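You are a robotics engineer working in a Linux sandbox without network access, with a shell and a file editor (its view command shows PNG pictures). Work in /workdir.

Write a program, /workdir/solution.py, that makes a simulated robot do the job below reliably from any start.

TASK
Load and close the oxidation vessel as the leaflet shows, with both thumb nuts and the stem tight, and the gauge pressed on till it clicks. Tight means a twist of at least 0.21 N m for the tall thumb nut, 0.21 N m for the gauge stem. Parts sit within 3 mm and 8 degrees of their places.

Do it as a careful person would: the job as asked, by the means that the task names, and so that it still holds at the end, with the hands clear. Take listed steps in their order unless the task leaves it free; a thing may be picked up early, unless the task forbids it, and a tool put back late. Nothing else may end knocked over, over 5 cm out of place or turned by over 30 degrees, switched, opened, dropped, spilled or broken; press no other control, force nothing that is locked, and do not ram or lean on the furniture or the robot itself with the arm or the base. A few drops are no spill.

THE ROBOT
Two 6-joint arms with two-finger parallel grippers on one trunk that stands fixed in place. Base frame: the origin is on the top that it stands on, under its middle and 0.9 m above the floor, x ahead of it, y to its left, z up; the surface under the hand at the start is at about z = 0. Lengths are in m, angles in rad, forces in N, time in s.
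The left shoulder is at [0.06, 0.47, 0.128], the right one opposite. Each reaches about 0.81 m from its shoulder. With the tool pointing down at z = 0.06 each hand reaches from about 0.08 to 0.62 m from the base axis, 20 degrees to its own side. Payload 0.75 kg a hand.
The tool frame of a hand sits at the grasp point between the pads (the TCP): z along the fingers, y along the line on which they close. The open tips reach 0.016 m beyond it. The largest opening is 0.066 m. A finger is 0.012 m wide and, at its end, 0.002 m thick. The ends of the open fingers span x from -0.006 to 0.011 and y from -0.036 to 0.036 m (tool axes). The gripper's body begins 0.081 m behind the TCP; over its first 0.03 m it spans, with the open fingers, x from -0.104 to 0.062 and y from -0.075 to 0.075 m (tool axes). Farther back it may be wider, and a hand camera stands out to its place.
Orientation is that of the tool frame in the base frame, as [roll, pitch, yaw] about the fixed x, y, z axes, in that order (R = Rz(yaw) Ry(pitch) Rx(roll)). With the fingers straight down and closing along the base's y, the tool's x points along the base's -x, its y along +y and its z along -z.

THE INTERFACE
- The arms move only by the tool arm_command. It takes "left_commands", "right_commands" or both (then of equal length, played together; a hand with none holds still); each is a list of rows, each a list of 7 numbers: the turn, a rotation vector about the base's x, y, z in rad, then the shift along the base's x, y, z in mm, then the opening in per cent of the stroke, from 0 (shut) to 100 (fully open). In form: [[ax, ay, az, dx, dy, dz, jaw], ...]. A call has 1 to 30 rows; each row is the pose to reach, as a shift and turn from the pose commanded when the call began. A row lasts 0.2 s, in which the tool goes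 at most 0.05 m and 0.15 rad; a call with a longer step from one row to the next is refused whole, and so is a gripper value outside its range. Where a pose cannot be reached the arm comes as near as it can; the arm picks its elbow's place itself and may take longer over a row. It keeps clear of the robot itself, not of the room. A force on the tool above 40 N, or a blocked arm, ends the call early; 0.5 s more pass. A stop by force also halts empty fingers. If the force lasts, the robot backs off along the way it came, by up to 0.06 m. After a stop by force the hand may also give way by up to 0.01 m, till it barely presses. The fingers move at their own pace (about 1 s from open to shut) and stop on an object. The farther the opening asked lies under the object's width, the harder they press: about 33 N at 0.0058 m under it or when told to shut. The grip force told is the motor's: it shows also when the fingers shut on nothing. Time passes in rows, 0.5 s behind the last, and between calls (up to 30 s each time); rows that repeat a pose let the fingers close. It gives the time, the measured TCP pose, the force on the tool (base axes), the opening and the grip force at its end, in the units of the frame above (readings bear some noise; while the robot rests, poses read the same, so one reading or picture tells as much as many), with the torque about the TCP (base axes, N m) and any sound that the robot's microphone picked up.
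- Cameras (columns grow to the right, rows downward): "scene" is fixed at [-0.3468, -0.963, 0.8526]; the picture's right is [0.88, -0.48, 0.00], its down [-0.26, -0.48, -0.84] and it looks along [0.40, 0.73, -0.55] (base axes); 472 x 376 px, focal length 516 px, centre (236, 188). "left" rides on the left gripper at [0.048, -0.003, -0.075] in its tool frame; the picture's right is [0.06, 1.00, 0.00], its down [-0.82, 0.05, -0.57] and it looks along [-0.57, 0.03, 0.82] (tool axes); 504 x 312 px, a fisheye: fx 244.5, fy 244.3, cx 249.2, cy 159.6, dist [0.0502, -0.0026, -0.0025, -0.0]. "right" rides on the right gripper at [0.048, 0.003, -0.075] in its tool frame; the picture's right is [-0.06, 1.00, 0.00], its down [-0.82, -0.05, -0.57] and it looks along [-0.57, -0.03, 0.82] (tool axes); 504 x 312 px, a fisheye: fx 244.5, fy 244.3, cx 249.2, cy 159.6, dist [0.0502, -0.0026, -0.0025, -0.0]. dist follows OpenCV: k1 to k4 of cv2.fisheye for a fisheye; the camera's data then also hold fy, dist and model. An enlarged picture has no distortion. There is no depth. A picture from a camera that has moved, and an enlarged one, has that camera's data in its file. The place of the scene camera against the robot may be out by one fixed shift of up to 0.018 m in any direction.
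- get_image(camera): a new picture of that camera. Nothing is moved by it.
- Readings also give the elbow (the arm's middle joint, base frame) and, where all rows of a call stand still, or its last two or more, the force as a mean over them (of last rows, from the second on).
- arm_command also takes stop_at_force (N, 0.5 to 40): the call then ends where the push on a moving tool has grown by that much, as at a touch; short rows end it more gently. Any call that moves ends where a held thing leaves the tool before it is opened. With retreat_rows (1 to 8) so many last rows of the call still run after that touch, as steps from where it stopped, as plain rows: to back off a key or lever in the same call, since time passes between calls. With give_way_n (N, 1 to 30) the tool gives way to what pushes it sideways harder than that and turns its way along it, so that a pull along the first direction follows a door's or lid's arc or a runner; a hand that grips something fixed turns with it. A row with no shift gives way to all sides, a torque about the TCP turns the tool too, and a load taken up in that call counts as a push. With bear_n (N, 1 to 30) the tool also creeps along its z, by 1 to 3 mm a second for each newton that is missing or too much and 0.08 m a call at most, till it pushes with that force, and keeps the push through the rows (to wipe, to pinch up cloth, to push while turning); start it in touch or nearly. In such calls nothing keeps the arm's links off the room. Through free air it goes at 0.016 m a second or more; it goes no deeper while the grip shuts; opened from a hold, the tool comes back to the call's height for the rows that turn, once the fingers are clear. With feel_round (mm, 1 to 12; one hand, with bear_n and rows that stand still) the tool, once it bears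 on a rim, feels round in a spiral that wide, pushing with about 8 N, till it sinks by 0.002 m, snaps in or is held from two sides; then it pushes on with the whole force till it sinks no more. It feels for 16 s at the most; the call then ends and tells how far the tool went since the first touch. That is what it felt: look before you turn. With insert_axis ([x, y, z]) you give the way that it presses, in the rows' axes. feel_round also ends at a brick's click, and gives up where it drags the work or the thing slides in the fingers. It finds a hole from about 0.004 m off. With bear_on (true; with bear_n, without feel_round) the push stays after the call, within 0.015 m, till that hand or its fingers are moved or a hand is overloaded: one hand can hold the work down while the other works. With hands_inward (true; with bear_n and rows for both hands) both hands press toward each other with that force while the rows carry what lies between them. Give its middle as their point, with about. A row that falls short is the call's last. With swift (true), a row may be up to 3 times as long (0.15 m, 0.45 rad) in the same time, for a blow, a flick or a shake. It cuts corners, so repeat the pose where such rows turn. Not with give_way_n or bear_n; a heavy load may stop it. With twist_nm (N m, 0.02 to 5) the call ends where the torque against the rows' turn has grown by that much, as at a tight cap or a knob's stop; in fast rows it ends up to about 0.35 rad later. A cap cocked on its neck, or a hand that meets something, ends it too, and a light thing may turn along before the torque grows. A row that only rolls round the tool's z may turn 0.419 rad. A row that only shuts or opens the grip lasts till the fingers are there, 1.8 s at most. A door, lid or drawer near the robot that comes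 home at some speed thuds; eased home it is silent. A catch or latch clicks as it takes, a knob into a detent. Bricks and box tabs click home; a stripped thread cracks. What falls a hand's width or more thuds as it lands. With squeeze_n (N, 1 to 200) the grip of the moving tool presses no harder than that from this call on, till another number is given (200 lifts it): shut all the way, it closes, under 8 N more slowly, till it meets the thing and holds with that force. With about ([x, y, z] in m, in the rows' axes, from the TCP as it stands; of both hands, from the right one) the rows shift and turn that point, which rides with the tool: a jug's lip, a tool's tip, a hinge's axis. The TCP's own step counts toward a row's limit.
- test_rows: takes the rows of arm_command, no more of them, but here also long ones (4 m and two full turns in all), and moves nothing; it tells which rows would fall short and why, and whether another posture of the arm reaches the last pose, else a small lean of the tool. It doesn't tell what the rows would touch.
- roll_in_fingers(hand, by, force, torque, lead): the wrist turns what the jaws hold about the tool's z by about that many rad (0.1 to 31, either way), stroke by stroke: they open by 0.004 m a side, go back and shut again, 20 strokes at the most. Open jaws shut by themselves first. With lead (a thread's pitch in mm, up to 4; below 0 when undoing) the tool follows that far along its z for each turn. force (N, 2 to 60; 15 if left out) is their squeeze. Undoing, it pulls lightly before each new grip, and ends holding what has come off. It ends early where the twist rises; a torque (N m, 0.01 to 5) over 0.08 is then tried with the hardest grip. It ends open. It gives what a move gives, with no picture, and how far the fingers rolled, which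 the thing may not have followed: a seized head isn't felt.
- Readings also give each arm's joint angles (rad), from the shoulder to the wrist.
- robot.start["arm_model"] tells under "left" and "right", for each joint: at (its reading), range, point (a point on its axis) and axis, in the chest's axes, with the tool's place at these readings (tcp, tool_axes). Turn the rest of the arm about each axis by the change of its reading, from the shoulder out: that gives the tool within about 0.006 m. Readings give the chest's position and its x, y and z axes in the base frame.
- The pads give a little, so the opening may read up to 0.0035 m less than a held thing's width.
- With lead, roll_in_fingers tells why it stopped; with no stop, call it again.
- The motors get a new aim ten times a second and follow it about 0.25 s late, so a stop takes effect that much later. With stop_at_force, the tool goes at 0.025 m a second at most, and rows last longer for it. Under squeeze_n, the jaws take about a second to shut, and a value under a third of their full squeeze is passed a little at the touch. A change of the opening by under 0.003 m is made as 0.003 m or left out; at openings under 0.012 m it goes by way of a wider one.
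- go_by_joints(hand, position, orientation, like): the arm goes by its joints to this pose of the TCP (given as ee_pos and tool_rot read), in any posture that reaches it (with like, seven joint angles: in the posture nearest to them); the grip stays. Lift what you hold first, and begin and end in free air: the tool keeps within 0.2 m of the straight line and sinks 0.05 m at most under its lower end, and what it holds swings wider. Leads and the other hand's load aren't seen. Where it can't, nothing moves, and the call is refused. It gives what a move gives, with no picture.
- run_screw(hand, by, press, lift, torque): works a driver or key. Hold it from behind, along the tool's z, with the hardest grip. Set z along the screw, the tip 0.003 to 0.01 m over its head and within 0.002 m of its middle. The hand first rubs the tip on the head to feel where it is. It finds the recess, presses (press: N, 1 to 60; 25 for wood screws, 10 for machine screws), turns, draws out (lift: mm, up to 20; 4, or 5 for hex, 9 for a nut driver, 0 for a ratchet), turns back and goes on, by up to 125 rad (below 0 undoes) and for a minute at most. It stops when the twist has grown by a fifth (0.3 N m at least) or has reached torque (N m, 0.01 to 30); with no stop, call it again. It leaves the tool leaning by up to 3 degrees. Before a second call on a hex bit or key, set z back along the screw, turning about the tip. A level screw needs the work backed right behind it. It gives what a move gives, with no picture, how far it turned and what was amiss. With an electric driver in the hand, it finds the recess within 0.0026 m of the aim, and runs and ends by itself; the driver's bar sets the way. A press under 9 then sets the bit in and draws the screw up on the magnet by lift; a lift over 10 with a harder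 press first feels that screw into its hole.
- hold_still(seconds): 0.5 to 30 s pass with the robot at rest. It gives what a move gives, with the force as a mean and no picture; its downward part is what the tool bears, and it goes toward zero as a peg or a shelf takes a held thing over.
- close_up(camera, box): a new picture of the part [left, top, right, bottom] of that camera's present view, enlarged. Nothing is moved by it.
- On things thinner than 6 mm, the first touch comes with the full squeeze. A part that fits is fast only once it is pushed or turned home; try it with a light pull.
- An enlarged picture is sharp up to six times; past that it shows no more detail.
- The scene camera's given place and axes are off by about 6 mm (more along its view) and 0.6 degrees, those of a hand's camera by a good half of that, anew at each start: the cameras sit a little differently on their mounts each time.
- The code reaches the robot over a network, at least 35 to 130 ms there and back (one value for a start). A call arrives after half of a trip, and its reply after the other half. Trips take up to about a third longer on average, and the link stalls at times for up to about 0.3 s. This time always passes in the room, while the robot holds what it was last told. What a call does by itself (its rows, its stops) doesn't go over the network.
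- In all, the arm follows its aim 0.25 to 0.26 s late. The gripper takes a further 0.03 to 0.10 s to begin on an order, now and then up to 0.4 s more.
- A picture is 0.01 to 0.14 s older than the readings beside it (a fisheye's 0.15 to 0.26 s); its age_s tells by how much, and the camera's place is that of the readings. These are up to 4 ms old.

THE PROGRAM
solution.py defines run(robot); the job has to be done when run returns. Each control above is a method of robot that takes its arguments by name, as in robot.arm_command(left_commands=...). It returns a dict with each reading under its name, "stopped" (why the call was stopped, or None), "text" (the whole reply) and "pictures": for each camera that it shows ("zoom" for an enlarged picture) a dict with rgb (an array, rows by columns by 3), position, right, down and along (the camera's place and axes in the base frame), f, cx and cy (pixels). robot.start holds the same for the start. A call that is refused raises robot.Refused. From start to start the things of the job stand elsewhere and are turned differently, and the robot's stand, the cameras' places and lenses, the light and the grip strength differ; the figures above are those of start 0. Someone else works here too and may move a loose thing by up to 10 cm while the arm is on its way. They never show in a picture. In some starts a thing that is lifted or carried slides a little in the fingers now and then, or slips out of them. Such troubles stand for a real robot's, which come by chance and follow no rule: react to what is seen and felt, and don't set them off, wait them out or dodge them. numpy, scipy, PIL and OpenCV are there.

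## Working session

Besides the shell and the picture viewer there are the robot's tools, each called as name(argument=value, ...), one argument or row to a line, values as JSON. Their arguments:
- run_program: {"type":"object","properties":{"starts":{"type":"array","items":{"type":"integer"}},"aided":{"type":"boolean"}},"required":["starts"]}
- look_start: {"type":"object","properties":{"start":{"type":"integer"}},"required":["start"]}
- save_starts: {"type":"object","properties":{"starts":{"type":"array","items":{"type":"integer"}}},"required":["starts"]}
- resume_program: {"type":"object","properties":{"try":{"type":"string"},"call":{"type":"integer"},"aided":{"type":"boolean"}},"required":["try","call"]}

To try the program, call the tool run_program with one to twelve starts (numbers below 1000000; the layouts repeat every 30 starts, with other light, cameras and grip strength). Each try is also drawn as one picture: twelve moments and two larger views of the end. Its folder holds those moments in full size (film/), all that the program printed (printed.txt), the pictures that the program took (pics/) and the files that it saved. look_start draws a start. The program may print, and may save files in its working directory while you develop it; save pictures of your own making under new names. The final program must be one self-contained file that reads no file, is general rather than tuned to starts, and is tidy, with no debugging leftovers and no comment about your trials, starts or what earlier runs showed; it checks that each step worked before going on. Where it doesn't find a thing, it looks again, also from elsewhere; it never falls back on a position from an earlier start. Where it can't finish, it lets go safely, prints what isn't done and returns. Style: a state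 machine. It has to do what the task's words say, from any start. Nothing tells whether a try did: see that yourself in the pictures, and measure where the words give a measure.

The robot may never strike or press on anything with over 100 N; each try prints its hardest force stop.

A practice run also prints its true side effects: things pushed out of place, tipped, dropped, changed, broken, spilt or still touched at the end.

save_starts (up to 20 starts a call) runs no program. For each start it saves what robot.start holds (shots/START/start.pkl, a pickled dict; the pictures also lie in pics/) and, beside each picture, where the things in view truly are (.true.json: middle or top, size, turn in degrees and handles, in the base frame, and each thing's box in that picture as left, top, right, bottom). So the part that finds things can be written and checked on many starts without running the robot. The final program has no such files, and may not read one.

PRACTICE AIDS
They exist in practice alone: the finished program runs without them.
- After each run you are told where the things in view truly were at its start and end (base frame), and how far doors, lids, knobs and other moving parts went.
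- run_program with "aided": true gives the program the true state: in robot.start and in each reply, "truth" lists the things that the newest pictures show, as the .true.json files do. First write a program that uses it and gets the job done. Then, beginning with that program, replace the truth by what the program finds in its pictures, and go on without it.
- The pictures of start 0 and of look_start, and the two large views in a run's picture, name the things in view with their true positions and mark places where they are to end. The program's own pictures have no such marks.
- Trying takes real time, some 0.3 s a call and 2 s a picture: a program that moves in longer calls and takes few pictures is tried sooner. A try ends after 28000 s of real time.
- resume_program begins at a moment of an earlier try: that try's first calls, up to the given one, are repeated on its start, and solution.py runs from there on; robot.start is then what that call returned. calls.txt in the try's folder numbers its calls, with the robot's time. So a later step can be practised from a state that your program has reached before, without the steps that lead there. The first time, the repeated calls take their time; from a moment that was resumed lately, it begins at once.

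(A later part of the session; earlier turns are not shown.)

```bash
cd /workdir; cat src/40_room.py src/45_parts.py src/50_survey.py src/55_find.py
```

```text
# -------------------------------------------------------------------- room

TRUNK = Shape(body(PLAIN, 0, 0, 55, 0, 55, 100, 0, 100),
              *[body(PLAIN, 0, z, 32, z, 32, z + 60, 0, z + 60, at=(30 - 0.3 * z, 0)) for z in range(100, 600, 60)])
ARM_BASE = Shape(body(PLAIN, 0, 0, 102, 0, 102, 10, 72, 10, 72, 80, 55, 80, 55, 165, 0, 165))
BOARD_TOP = 0.008
TALLEST_PART = 0.084
TALLEST = 0.275
SIGHT = 0.36


class Thing:
    """A shape and where it is believed to be."""

    def __init__(self, name, shape, pose=None):
        self.name, self.shape, self.pose = name, shape, pose

    @property
    def middle(self):
        return self.pose.at(self.shape.middle)

    @property
    def skin(self):
        return self.pose.at(self.shape.skin())


class Board(Thing):
    """A flat board. Its shape is what stands on it: posts given as place, radius and height."""

    def __init__(self, name, length, width, *posts):
        super().__init__(name, Shape(*[body(CLEAR, 0, 0, r, 0, r, z, 0, z, at=(x, 0)) for x, r, z in posts]))
        self.half = np.array([length, width, 0]) * MM / 2

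    def outside(self, points):
        return (abs(self.pose.local(points)) - self.half)[:, :2].max(1)


class Room:
    """What the arms must keep clear of, and the search for poses and ways that do."""

    def __init__(self, arms):
        self.boards = [Board("rib board", 190, 76, (-60, 7, 14), (10, 7, 14), (60, 7, 14)),
                       Board("peg board", 220, 60, (-90, 3.5, 21), (-38, 3.5, 21), (12, 7, 14), (72, 12.5, 21))]
        self.things = [Thing("trunk", TRUNK, Pose()), *self.boards]
        self.things += [Thing("arm base", ARM_BASE, Pose(arm.links.shoulder * [1, 1, 0])) for arm in arms]
        self.leaflet = None

    def beside_boards(self, points):
        return np.min([np.ones(len(points))] + [board.outside(points) for board in self.boards if board.pose], 0)

    def floor(self, points):
        """The height of the table or the board under each point."""
        return BOARD_TOP * (self.beside_boards(points) < 0.002)

    def distance(self, points, ignore=()):
        """How far each point is from all that stands on the table."""
        if self.leaflet is None:
            return points[:, 2] - TALLEST
        ahead, aside, _ = self.leaflet.local(points).T
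        gap = np.max([ahead - 0.008, abs(aside) - 0.225, points[:, 2] - TALLEST], 0)
        for thing in self.things:
            if thing.pose and thing not in ignore:
                near = np.linalg.norm(points - thing.middle, axis=1) < thing.shape.size + 0.08
                if near.any():
                    gap[near] = np.minimum(gap[near], thing.shape.distance(thing.pose.local(points[near])))
        return gap

    def clearance(self, arm, pose, opening, load=None, ignore=(), floor=None):
        """The narrowest gap round the arm. Its larger parts are given more room, its fingers may go low."""
        forearm = np.linspace(arm.links.elbow(arm.links.joints(pose)), pose.p - arm.links.hand * pose.axis, 8)
        fine = np.vstack(finger_points(opening, (15.5, 9, 2, -6, -16, -28, -42, -58)) + ([] if load is None else [load]))
        spare = np.r_[np.zeros(len(fine)), np.full(len(HAND_BODY), 0.006), np.full(len(forearm), 0.05)]
        points = np.vstack([pose.at(np.vstack([fine, HAND_BODY])), forearm])
        height = points[:, 2] - (self.floor(points) if floor is None else floor)
        height[:len(fine)] = 3 * height[:len(fine)] + 0.006
        return (np.minimum(self.distance(points, ignore), height) - spare).min()

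    def way(self, arm, start, goal, load=None, ignore=(), margin=0.015):
        """The legs of a clear way from start to goal. Away from both it leads over any part, wherever that may be."""
        ends = [(end.p, self.clearance(arm, end, arm.opening, load, ignore) - 0.002) for end in (start, goal)]

        def clear(pose):
            away = min(np.linalg.norm((pose.p - end)[:2]) for end, _ in ends) > 0.05
            return (self.clearance(arm, pose, arm.opening, load, ignore, TALLEST_PART if away else None)
                    > min(margin, *[gap + 0.15 * np.linalg.norm(pose.p - end) for end, gap in ends]))

        ways = [[(start, goal, straight)] for straight in (True, False)]
        for height, pull in itertools.product(np.arange(0.08, 0.44, 0.035), (0, 0.04, 0.1)):
            a, b = (arm.nearest(end.moved(max(height - end.p[2], 0) * UP
                                          + pull * unit((arm.links.shoulder - end.p) * [1, 1, 0])))
                    for end in (start, goal))
            ways.append([(start, a, True), (a, b, False), (b, goal, True)])
        for legs in ways:
            poses = [pose for a, b, straight in legs for pose in arm.path(a, b, 0.02, 0.25, straight)]
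            if all(arm.reaches(pose, -0.07) for pose in poses) and all(map(clear, poses)):
                return [(a, b, straight) for a, b, straight in legs
                        if len(legs) == 1 or not straight or np.linalg.norm(b.p - a.p) > 1e-4]
        raise Trouble("there is no clear way for the %s arm" % arm.side)

    def go(self, arm, goal, load=None, ignore=(), speed=0.2, exact=False):
        last = arm.lead_in(goal) if exact else [goal]
        poses = [pose for a, b, straight in self.way(arm, arm.aimed, last[0], load, ignore)
                 for pose in arm.path(a, b, 0.2 * speed, 0.13, straight)]
        if not arm.follow(poses + last[1:], rest=1):
            raise Trouble("the %s arm was stopped: %s" % (arm.side, arm.reply["stopped"]))

    def outlooks(self, arm, point, distance):
        """Free poses from which the camera sees the point, each with the slant of that view."""
        sight = np.array([-np.sin(SIGHT), 0, np.cos(SIGHT)])
        for yaw, tilt, roll in itertools.product(np.arange(12) * np.pi / 6, (-0.6, -0.3, 0, 0.2, 0.4, 0.6, 0.85),
                                                 (0, -0.35, 0.35)):
            R = hand_turn(yaw, tilt, roll)
            pose = Pose(point - R @ (arm.mount.p + distance * sight), R)
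            if arm.reaches(pose, 0.08) and self.clearance(arm, pose, 0.066, floor=TALLEST_PART) > 0.02:
                yield pose, np.arccos(-(R @ sight)[2])

    def look_down(self, arm, point, distances):
        """Takes the camera to where it sees the point from above."""
        choices = [(slant + 0.1 * abs(arm.joints(pose) - arm.q).max() + 0.2 * k, pose)
                   for k, distance in enumerate(distances) for pose, slant in self.outlooks(arm, point, distance)]
        if not choices:
            raise Trouble("the %s camera cannot get over [%.2f, %.2f]" % (arm.side, *point[:2]))
        self.go(arm, min(choices, key=lambda choice: choice[0])[1])

    def park(self, arm):
        self.go(arm, Pose(arm.links.shoulder * [1, 1, 0] + [0.24, 0, 0.33], hand_turn(0, -0.2)))
# ------------------------------------------------------------------- parts

PITCH = 1.25 * MM


def resting(shape, lean, level, headings, span=2 * np.pi):
    """Poses of a shape that leans so far, with its middle so many millimetres over the origin."""
    return [Pose(level * MM * UP - R @ shape.middle, R)
            for R in (turn(span * k / headings * UP) @ turn([0, lean, 0]) for k in range(headings))]


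class Kind:
    """A kind of part, and how it is found, held and seated. Lengths are given in millimetres.

    sure: the least score at which a survey counts it as found.
    width, level: the grip spans so much, so high above the part's bottom.
    deep: how far behind the finger tips that lies. squeeze: in newtons. room: how much wider the fingers open.
    wall: a ring is held by its wall, so far from its middle.
    seat: the height of its bottom on its base. entry: the height at which it first meets it.
    drop: it is let go so far above its seat. thread: it is screwed down by so much.
    ribs: the places along its board where it may lie.
    lying: its lean and the height of its middle when it lies on its side.
    """

    def __init__(self, shape, sure, width, level, deep, squeeze, seat, entry,
                 room=16, wall=0, drop=0, thread=0, ribs=(), lying=None):
        self.shape, self.sure, self.squeeze, self.ribs = shape, sure, squeeze, np.array(ribs) * MM
        self.width, self.level, self.deep, self.seat, self.entry, self.room, self.wall, self.drop, self.thread = (
            np.array([width, level, deep, seat, entry, room, wall, drop, thread]) * MM)
        self.standing = resting(shape, 0, shape.middle[2] / MM + 16 * bool(ribs), 8 if shape is HEAD else 1, np.pi)
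        self.lying = resting(shape, *lying, 14) if lying else []

    def hold(self, yaw, tilt=0.0):
        """The tool's pose in the part's frame. What is to be screwed is held on the wrist's axis."""
        R = hand_turn(yaw, tilt)
        pad = 0.5 * MM if self.thread and not tilt else 3.5 * MM
        return Pose(self.level * UP - R @ [pad, self.wall, 15.5 * MM - self.deep], R)


# The most distinct come first: what has been found is left out of the search for the rest.
KINDS = {
    "coil": Kind(COIL, 0.42, 37.6, 71, 4, 6, seat=3, entry=84, drop=15, lying=(np.pi / 2, 19)),
    "ring": Kind(RING, 0.42, 5.7, 2, 1.5, 12, seat=-13, entry=9, room=12, wall=26.6, drop=22, ribs=[-60]),
    "cover": Kind(COVER, 0.42, 15, 14, 3, 12, seat=80.8, entry=84),
    "gauge": Kind(GAUGE, 0.38, 52, 29, 6, 200, seat=50, entry=61, lying=(0.72, 15)),
    "head": Kind(HEAD, 0.3, 56, 26, 10, 200, seat=92, entry=110),
    "nut": Kind(NUT, 0.3, 27.8, 34, 4, 200, seat=102, entry=110, thread=7, lying=(1.47, 14)),
    "stem": Kind(STEM, 0.3, 18.5, 54, 4, 200, seat=42, entry=50, thread=6, lying=(1.66, 12)),
    "washer": Kind(WASHER, 0.45, 20, 1, 3.5, 8, seat=100, entry=110, drop=3.5, ribs=[10, 60]),
    "gasket": Kind(GASKET, 0.27, 24, 1, 3.5, 8, seat=40, entry=50, drop=3.5, ribs=[12]),
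    "spring": Kind(SPRING, 0.3, 22.4, 8, 4, 6, seat=9, entry=17, lying=(np.pi / 2, 11)),
    "liner": Kind(LINER, 0.22, 46, 78, 6, 12, seat=20, entry=88, lying=(np.pi / 2, 23)),
}


class Part(Thing):
    """A loose part. It goes on its base, so many millimetres along the line of the studs."""

    def __init__(self, name, base, aside=0):
        super().__init__(name, KINDS[name].shape)
        self.kind, self.base, self.aside = KINDS[name], base, aside * MM
        self.last_seen = None
        self.rib_heading = None
        self.in_hand = None
        self.seated = False
        self.tight = not self.kind.thread
        self.failures = 0

    @property
    def lying(self):
        return self.pose.lean > 0.5

    def seat(self, base=None, height=0.0):
        """Its place on its base, which may be given another pose than the believed one."""
        return (base or self.base.pose) @ Pose([self.aside, 0, self.kind.seat + height])
# ------------------------------------------------------------------ survey

WIDE = (130, 0, 370, 240)


def calibrate(sightings, arms, vessel):
    """Sets the arms' errors so that all sightings agree on one upright vessel; gives its pose."""
    top = [0, 0, 0.07]
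    doubt = np.tile([0.03, 0.02, 0.02, 0.05, 0.05, 0.05, 0.006, 0.006, 0.006], len(arms))

    def misses(x):
        place, errors = upright([x[0], x[1], 0], x[2]), dict(zip(arms, x[3:].reshape(-1, 9)))
        out = [x[3:] / doubt]
        for arm, q, seen, blur in sightings:
            pose = arm.camera(q, errors[arm]) @ seen
            out += [(pose.at(top) - place.at(top)) / (blur * MM), turn_vector(pose.R @ place.R.T) / (blur * 0.008)]
        return np.concatenate(out)

    x = least_squares(misses, np.r_[vessel.p[:2], vessel.yaw, np.ravel([arm.errors for arm in arms])],
                      loss="soft_l1", x_scale=0.01).x
    for arm, errors in zip(arms, x[3:].reshape(-1, 9)):
        arm.errors = errors
    return upright([x[0], x[1], 0], x[2])
# ----------------------------------------------------------------- finding

LEAFLET_LEAN = 0.52
LEAFLET_ROWS = np.array([8, 96, 184, 272]) * MM
LEAFLET_COLUMNS = [(-202, 8, 272), (-121, 8, 272), (-40, 8, 272), (40, 96, 272), (81, 8, 96), (121, 96, 272), (202, 8, 272)]


def support(views, points, along, dark_left=0):
    """How clearly the views show an edge through each point; bare table counts against it."""
    total = np.zeros(points.shape[:-1], np.float32)
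    for view in views:
        pixels = view.pixel(points)
        seen = view.sees(pixels)
        x, y = unit(view.pixel((points + MM * along)[seen]) - pixels[seen]).T
        column, row = (pixels[seen] / 3).astype(int).T + BORDER
        maps = view.edge_maps(3)[row, column]
        total[seen] += (maps[:, 0] * (y * y - x * x) - maps[:, 1] * 2 * x * y - 0.08
                        + 2 * dark_left * (maps[:, 5] * x - maps[:, 4] * y))
    return total


def find_leaflet(views, vessel):
    """The leaflet's pose: x out of its face, y along its foot. Its printed grid shows where it is."""
    def face(x, yaw):
        return Pose([x, vessel.p[1], 0], turn((np.pi + yaw) * UP) @ turn([0, -LEAFLET_LEAN, 0]))

    faces = [face(x, yaw) for x in vessel.p[0] + np.arange(0.1, 0.4, 0.004) for yaw in np.arange(-0.5, 0.5, 0.02)]
    rows = np.array(list(itertools.product([0], np.arange(-0.4, 0.3, 0.025), LEAFLET_ROWS[:3]))) * [1, -1, 1]
    scores = support(views, np.array([pose.at(rows) for pose in faces]), np.array([pose.R[None, :, 1] for pose in faces]))
    grid = [([0, y, z], [0, 1, 0]) for y in np.arange(-0.2, 0.21, 0.02) for z in LEAFLET_ROWS]
    grid += [([0, y * MM, z * MM], [0, 0, 1]) for y, low, high in LEAFLET_COLUMNS for z in range(low + 5, high, 10)]
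    points, along = np.array(grid).transpose(1, 0, 2)
    poses = [faces[k] @ Pose([0, y, 0]) for k in np.argsort(-np.maximum(scores, 0).sum(1))[:25]
             for y in np.arange(-0.3, 0.4, 0.004)]
    scores = support(views, np.array([pose.at(points) for pose in poses]), np.array([along @ pose.R.T for pose in poses]))
    scores = scores.sum(1)
    return poses[scores.argmax()], scores.max()


def find_board(views, board, part):
    """The pose of the dark board on one of whose ribs the part lies, or None."""
    corners = board.half * [[1, 1, 0], [-1, 1, 0], [-1, -1, 0], [1, -1, 0], [1, 1, 0]]
    sides = [(a + (b - a) * t, unit(b - a)) for a, b in zip(corners, corners[1:])
             for t in np.arange(0.005, np.linalg.norm(b - a), 0.01) / np.linalg.norm(b - a)]
    points, along = np.array(sides).transpose(1, 0, 2)
    poses = [upright([*part.middle[:2], 0], yaw) @ Pose([-rib, 0, 0])
             for rib in part.kind.ribs for yaw in np.arange(0, 2 * np.pi, 0.04)]
    shifts = np.array(list(itertools.product((-0.005, 0, 0.005), (-0.005, 0, 0.005), [BOARD_TOP])))[:, None, None]
    points, along = np.array([pose.at(points) for pose in poses]), np.array([along @ pose.R.T for pose in poses])
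    scores = sum(support([view], points + shifts, along, 1).sum(2).max(0) for view in views
                 if view.sees(view.pixel(part.middle + 0.03 * np.vstack([np.eye(3), -np.eye(3)]))).any())
    log("board", board.name, np.max(scores))
    return poses[np.argmax(scores)] if np.max(scores) > 15 else None


def search(view, shape, rests, keep=3):
    """The likeliest poses of a shape, in any of its resting ones, wherever the view shows more than bare table."""
    busy = np.linalg.norm(view.edge_maps(2)[BORDER:-BORDER, BORDER:-BORDER, :2], axis=2) > 0.3
    if np.isin(shape.faces[:, -1], WARM).mean() > 0.35:
        busy &= view.paint[::2, ::2, 1] > 0.15
    starts = []
    for row, column in np.argwhere(busy.reshape(6, 42, 6, 42).sum((1, 3)) > 12):
        place = np.array([column, row]) * 84.0 + 42
        for rest in rests if view.ray(place)[2] < -0.4 else ():
            middle = rest.at(shape.middle)
            seen = Outline(view, shape, rest.moved(view.on_level(place, middle[2]) - middle), (), 6.0, margin=44)
            if len(seen.pixels) >= 10:
                shift, score = seen.best_shift(view, 44)
                starts.append((score, rest.moved(view.on_level(place + shift, middle[2]) - middle)))
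    chosen = []
    for score, pose in sorted(starts, key=lambda start: -start[0]):
        if len(chosen) < keep and all(np.linalg.norm(pose.at(shape.middle) - other.at(shape.middle)) > 0.02
                                      for other in chosen):
            chosen.append(pose)
    return chosen


def judge(views, shape, pose, others):
    """How surely the views show the shape near this pose, where they put it, and where each one does."""
    doubt = spread((0.009, 0.009, 0.005), (0.12, 0.12, 0.3) if pose.lean > 0.3 else (0.02, 0.02, 0.2))
    shares, scores, poses = [], [], {}
    for view in views:
        share = view.sees(view.pixel(pose.at(shape.skin()))).mean()
        if share > 0.6:
            found = fit(view, shape, [pose], doubt, others, tries=1)
            if found.count > 0.5 * len(Outline(view, shape, found.pose).pixels):
                shares.append(share ** 3)
                scores.append(found.quality * likeness(view, shape, found.pose, others))
                poses[view] = found.pose
    if not shares:
        return 0.0, pose, poses
    weights = np.multiply(shares, np.power(scores, 3)) + 1e-9
    best = list(poses.values())[weights.argmax()]
    middle = np.average([one.at(shape.middle) for one in poses.values()], 0, weights)
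    return np.dot(shares, scores) / (sum(shares) + 0.2), best.moved(middle - best.at(shape.middle)), poses
```

```bash
cd /workdir; cat src/60_scene.py src/70_plan.py
```

```text
# ------------------------------------------------------------------- scene

ROUND = np.vstack([np.eye(3), -np.eye(3)])


class Scene(Room):
    """The room with the vessel and its parts, and the looks that keep track of them."""

    def __init__(self, arms):
        super().__init__(arms)
        self.arms = arms
        self.vessel = Thing("vessel", VESSEL)
        self.sightings = []
        self.seen = None
        liner, head = Part("liner", self.vessel), Part("head", self.vessel)
        cover, stem = Part("cover", liner), Part("stem", head)
        self.parts = [liner, Part("coil", liner), cover, Part("spring", cover), Part("ring", cover), head,
                      *[Part(name, self.vessel, x) for name in ("washer", "nut") for x in (STUD, -STUD)],
                      Part("gasket", head), stem, Part("gauge", stem)]
        self.things += [self.vessel] + self.parts

    def stack(self, without=None):
        """The vessel and all that is seated on it, as one shape."""
        shape = VESSEL
        for part in self.parts:
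            if part.seated and part is not without and part.name != "coil":
                shape = shape.plus(part.shape, self.vessel.pose.inverse() @ part.pose)
        return shape

    def sight_vessel(self, arm, shot, blur):
        """Adds a picture of the vessel to the calibration; False if it does not show it well."""
        view, known = arm.view(shot), sum(sighting[0] is arm for sighting in self.sightings)
        found = fit(view, VESSEL, [self.vessel.pose], spread(0.03 / (1 + known) ** 0.6, 0.06), tries=8)
        if found.quality < 0.48 or found.count < 200:
            return False
        self.sightings.append((arm, shot[1], view.camera.inverse() @ found.pose, blur))
        self.vessel.pose = calibrate(self.sightings, self.arms, self.vessel.pose)
        return True

    def find_vessel(self, shots):
        rests, fits = resting(VESSEL, 0, VESSEL.middle[2] / MM, 6, np.pi), []
        for arm, shot in shots:
            view = arm.view(shot)
            for pose in search(view, VESSEL, rests, keep=1):
                found = fit(view, VESSEL, [pose.moved(0, yaw * UP) for yaw in (0, -0.2, 0.2)],
                            spread(0.02, (0.06, 0.06, 0.2)), tries=2)
                if np.linalg.norm(found.pose.p[:2]) > 0.12:
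                    fits.append((found.quality * min(found.count, 300), found.pose, arm, shot))
        fits.sort(key=lambda entry: -entry[0])
        for _, pose, arm, shot in fits:
            if not self.sightings:
                self.vessel.pose = pose
            if np.linalg.norm(pose.p - self.vessel.pose.p) < 0.09:
                self.sight_vessel(arm, shot, 2.5)
        if not self.sightings:
            raise Trouble("the vessel is not to be seen")

    def locate(self, parts, shots, fallen=False):
        """Looks for the parts in the shots and sets the poses of those that it finds."""
        views, stack = [arm.view(shot) for arm, shot in shots], [(self.stack(), self.vessel.pose)]
        for view in views:
            view.hide(self.leaflet.at(list(itertools.product([0], (-0.215, 0.215), (0, 0.31)))))
            for part in self.parts:
                if part.pose and not part.seated:
                    view.hide(part.skin)
        for name, kind in KINDS.items():
            wanted = [part for part in parts if part.name == name]
            rests = kind.standing + kind.lying * bool(fallen or kind.thread)
            for part, (score, pose, each) in zip(wanted, self.candidates(views, kind, rests, stack) if wanted else ()):
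                part.pose = part.last_seen = pose
                log("located", name, round(score, 2), part.middle, np.degrees(pose.lean).round())
                if len(kind.ribs):
                    self.find_ribs([arm.view(shot) for arm, shot in shots], part)
                for view in views:
                    view.hide(each.get(view, pose).at(kind.shape.skin()))

    def candidates(self, views, kind, rests, others):
        """The places where the views surely show a part of this kind, the surest first."""
        shape, tried = kind.shape, []
        for view in views:
            for pose in search(view, shape, rests):
                middle = pose.at(shape.middle)
                known = any(np.linalg.norm(middle - other.at(shape.middle)) < 0.012
                            and (score > 0.5 or np.linalg.norm(other.R - pose.R) < 0.3) for score, other, _ in tried)
                if (not known and abs(middle[1] - self.vessel.pose.p[1]) < 0.52 and likeness(view, shape, pose) > 0.1
                        and self.distance(middle[None], self.boards)[0] > 0):
                    found = judge(views, shape, pose, others)
                    tried.append(judge(views, shape, found[1], others) if found[0] > 0.6 * kind.sure else found)
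        sure = []
        for found in sorted(tried, key=lambda found: -found[0]):
            if found[0] > kind.sure and all(np.linalg.norm((found[1].at(shape.middle) - other[1].at(shape.middle))[:2])
                                            > 1.9 * shape.radius for other in sure):
                sure.append(found)
        log("  candidates", [round(found[0], 2) for found in sorted(tried, key=lambda found: -found[0])[:6]])
        return sure

    def find_ribs(self, views, part):
        """Finds the board that a flat part lies on, and so the way its rib runs."""
        board = self.boards[part.name == "gasket"]
        pose = find_board(views, board, part)
        part.rib_heading = pose and pose.yaw + np.pi / 2
        board.pose = pose or board.pose

    def hiding(self, part):
        """The things near a part that may hide some of it."""
        return [(thing.shape, thing.pose) for thing in [self.vessel] + self.parts if thing is not part and thing.pose
                and np.linalg.norm(thing.middle - part.middle) < thing.shape.size + part.shape.size + 0.03]

    def sight(self, arm, part, doubt):
        """Fits a resting part again from where the hand is."""
        view, others = arm.look(part.skin, 0.006 + 2.5 * doubt), self.hiding(part)
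        lean = 0.012 if part.pose.lean < 0.1 else 0.03 + 5 * doubt
        found = fit(view, part.shape, [part.pose],
                    spread((doubt, doubt, 1.5 * MM + 0.25 * doubt), (lean, lean, 0.02 + 10 * doubt)), others)
        if found.quality < 0.24:
            part.pose = None
            raise Trouble("the %s is not where it was" % part.name)
        part.pose = part.last_seen = found.pose

    def sight_held(self, arm, part, view, doubt, others=()):
        """Fits the held part; it may have slid and swivelled between the pads."""
        tool = arm.pose
        held, grip = tool @ part.in_hand, tool.at([3.5 * MM, 0, 12 * MM])
        guesses = [held.moved(0, swivel * tool.R[:, 1], grip) for swivel in ((0, -0.2, 0.2) if doubt > 2.5 * MM else (0,))]
        found = fit(view, part.shape, guesses, spread((doubt, 0.5 * MM, doubt), (0.015, 30 * doubt, 0.03), tool.R), others)
        if found.quality < 0.22:
            if doubt > 5 * MM:
                raise Trouble("the %s is not seen in the hand" % part.name)
            return self.sight_held(arm, part, view, 6 * MM, others)
        part.in_hand = tool.inverse() @ found.pose

    def sight_both(self, arm, part, doubt):
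        """Fits the held part and the vessel in one picture; gives the pose of the part's base as seen from here."""
        held, stack = arm.pose @ part.in_hand, self.stack()
        entry = part.seat(height=part.kind.entry - part.kind.seat)
        view = arm.look(np.vstack([held.at(part.shape.skin()), entry.at(0.035 * ROUND)]))
        self.sight_held(arm, part, view, 0.6 * doubt, [(stack, self.seen)])
        found = fit(view, stack, [self.seen], spread((doubt, doubt, min(doubt, 2.5 * MM)), 0.01),
                    [(part.shape, arm.pose @ part.in_hand)])
        if found.quality < 0.22:
            raise Trouble("the vessel is not seen under the %s" % part.name)
        self.seen = found.pose
        return self.seen @ self.vessel.pose.inverse() @ part.base.pose

    def inspect(self, arm, part, height=0.0):
        """Fits a part that should be so high over its seat; its pose is given against that place."""
        stack, place = self.stack(part), self.vessel.pose.inverse() @ part.seat(height=height)
        view = arm.look((self.seen @ place).at(np.vstack([part.shape.skin(), 0.035 * ROUND])))
        self.seen = fit(view, stack, [self.seen], spread(3 * MM, 0.01), [(part.shape, self.seen @ place)]).pose
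        found = fit(view, part.shape, [self.seen @ place], spread((2 * MM, 2 * MM, 5 * MM), (0.06, 0.06, 0.03)),
                    [(stack, self.seen)], tries=6)
        found.pose = (self.seen @ place).inverse() @ found.pose
        log("inspect", part.name, found.quality, found.pose.p * 1000, np.degrees(found.pose.lean))
        return found
# ---------------------------------------------------------------- planning

class Planner:
    """Chooses arms, holds and places that the joints reach and that leave the hand room."""

    def __init__(self, scene):
        self.scene = scene

    def ease(self, arm, tool, opening, ignore, back):
        """How well a pose and the way into it suit the arm; below zero they do not."""
        poses = [tool.moved(back * t) for t in (0, 0.3, 1)]
        if not all(arm.reaches(pose) for pose in poses):
            return -1.0
        gap = min(self.scene.clearance(arm, pose, min(opening, 0.066), None, ignore) for pose in poses)
        q = arm.joints(tool)
        return min(gap / 0.012, 1.0) * (0.4 + min(np.min([q - LOWEST, HIGHEST - q]), 0.6)) if gap > 0 else gap

    def on_table(self, arm, part, tool):
        ignore = [part] + self.scene.boards * (part.rib_heading is not None)
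        return self.ease(arm, tool, part.kind.width + part.kind.room, ignore, -0.06 * tool.axis)

    def grasps(self, arm, part, pose, tilt):
        """The holds by which the arm can take the part from that pose, the easiest first."""
        yaws = np.arange(24) * np.pi / 12
        if pose.lean > 0.5:
            low = pose.R.T @ -UP
            yaws = [np.arctan2(low[1], low[0]) + np.pi * (tilt > 0)]
        elif part.name == "head":
            yaws = np.array([1, 3, 0.7, 2.7, 1.3, 3.3]) * np.pi / 2
        elif part.rib_heading is not None:
            yaws = part.rib_heading - pose.yaw + np.array([0, 2, -0.15, 1.85, 0.15, 2.15]) * np.pi / 2
        holds = [part.kind.hold(yaw, tilt) for yaw in yaws]
        eases = [self.on_table(arm, part, pose @ hold) for hold in holds]
        return [(eases[k], holds[k]) for k in np.argsort(eases)[::-1] if eases[k] > 0]

    def placing(self, arm, part, in_hand):
        """The ease and the seat, turned about its axis, of the best way to put the part in."""
        kind, best = part.kind, (0.0, None)
        ignore = [part, part.base]
        if part.name in ("liner", "coil", "cover", "spring", "ring"):
            ignore += [self.scene.vessel] + [other for other in self.scene.parts if other.seated]
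        count = 2 if part.name == "head" else 24
        for k in range(count):
            seat = part.seat().moved(0, UP * 2 * np.pi * k / count)
            tool = seat @ in_hand.inverse()
            ease = self.ease(arm, tool.up(kind.drop + 0.004), kind.width + 0.01, ignore,
                             (kind.entry - kind.seat + 0.01) * UP)
            if kind.thread:
                ease *= 1 - 0.15 * (arm.joints(tool)[5] + 2.3)
            if ease > best[0]:
                best = ease, seat
        return best

    def seating(self, part, busy):
        """The arm and the hold with which an upright part is best taken and seated, or None."""
        plans = []
        for tilts in ([0], [15, -15], [30, -30], [45, -45])[:1 if part.kind.thread else None]:
            for arm, tilt in itertools.product(self.scene.arms, np.radians(tilts)):
                for take, hold in self.grasps(arm, part, part.pose, tilt)[:2]:
                    put = self.placing(arm, part, hold.inverse())[0]
                    if put > 0:
                        plans.append((min(take, put) + 0.3 * (take + put) + 0.1 * (arm is busy) - 0.6 * abs(tilt),
                                      arm, hold))
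            if plans and max(plan[0] for plan in plans) > 0.6:
                break
        return max(plans, key=lambda plan: plan[0])[1:] if plans else None

    def spots(self, part, near):
        """Free places on the table, the handiest first."""
        scene = self.scene
        grid = np.array(list(itertools.product(np.arange(0.14, 0.5, 0.025), np.arange(-0.3, 0.34, 0.025), [0])))
        grid[:, 1] += scene.vessel.pose.p[1]
        gap = np.min([scene.distance(grid + height * UP, [part]) for height in (0.005, 0.04, 0.085)]
                     + [scene.beside_boards(grid) + 0.01], 0)
        reach = np.min([np.linalg.norm(grid - arm.links.shoulder, axis=1) for arm in scene.arms], 0)
        handy = 6 * np.minimum(gap, 0.085) - 0.7 * np.linalg.norm(grid - near, axis=1) - 1.5 * abs(reach - 0.38)
        spots = []
        for k in np.argsort(-handy):
            if gap[k] > 0.025 + part.shape.radius and all(np.linalg.norm(grid[k] - spot) > 0.04 for spot in spots):
                spots.append(grid[k])
        return spots[:14]

    def standing(self, arm, part, in_hand, spots):
        """The ease and the pose of the best way to stand the part on one of the spots."""
        best = (0.0, None)
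        for rank, spot in enumerate(spots):
            for k in range(12):
                pose = upright(spot, k * np.pi / 6)
                ease = self.on_table(arm, part, pose @ in_hand.inverse()) - 0.015 * rank
                if ease > best[0]:
                    best = ease, pose
            if best[0] > 0.8 - 0.03 * rank:
                break
        return best

    def righting(self, part, busy):
        """The arm, the hold and the new pose with which a part is best stood on a free spot, or None."""
        plans, spots = [], self.spots(part, part.middle)
        for arm, side, slant in itertools.product(self.scene.arms, (1, -1), np.radians([0, 25, 35, 45, 55])):
            tilt = side * (part.pose.lean - slant)
            for take, hold in self.grasps(arm, part, part.pose, tilt)[:1]:
                put, pose = self.standing(arm, part, hold.inverse(), spots)
                if put > 0:
                    plans.append((min(take, put) + 0.3 * (take + put) + 0.1 * (arm is busy)
                                  - 0.3 * abs(abs(tilt) - 0.5 * part.pose.lean), arm, hold, pose))
        best = max(plans, key=lambda plan: plan[0], default=[0])
        log("righting", round(best[0], 2))
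        return best[1:] if best[0] > 0.5 else None

    def relaying(self, part, busy):
        """Like righting, but the part is only laid down where and how it can be stood up next."""
        plans, spots = [], self.spots(part, part.middle)[:6]
        rests = [rest.moved(spot) for spot in spots for rest in part.kind.lying]
        handy = [max([take for arm in self.scene.arms for side in (1, -1)
                      for take, _ in self.grasps(arm, part, rest, side * (rest.lean - 0.75))], default=0) for rest in rests]
        for arm, side, slant in itertools.product(self.scene.arms, (1, -1), np.radians([0, -20, 20, -40])):
            for take, hold in self.grasps(arm, part, part.pose, side * (part.pose.lean - slant))[:1]:
                low = part.pose.R.T @ -UP
                for k in np.argsort(handy)[::-1][:20]:
                    pose = rests[k] @ upright([0, 0, 0], -np.arctan2(low[1], low[0]))
                    put = self.on_table(arm, part, pose @ hold)
                    if min(put, handy[k]) > 0:
                        plans.append((min(take, put, handy[k]) + 0.3 * (take + put + handy[k]) + 0.1 * (arm is busy)
                                      - 0.3 * abs(slant), arm, hold, pose))
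        return max(plans, key=lambda plan: plan[0])[1:] if plans else None
```

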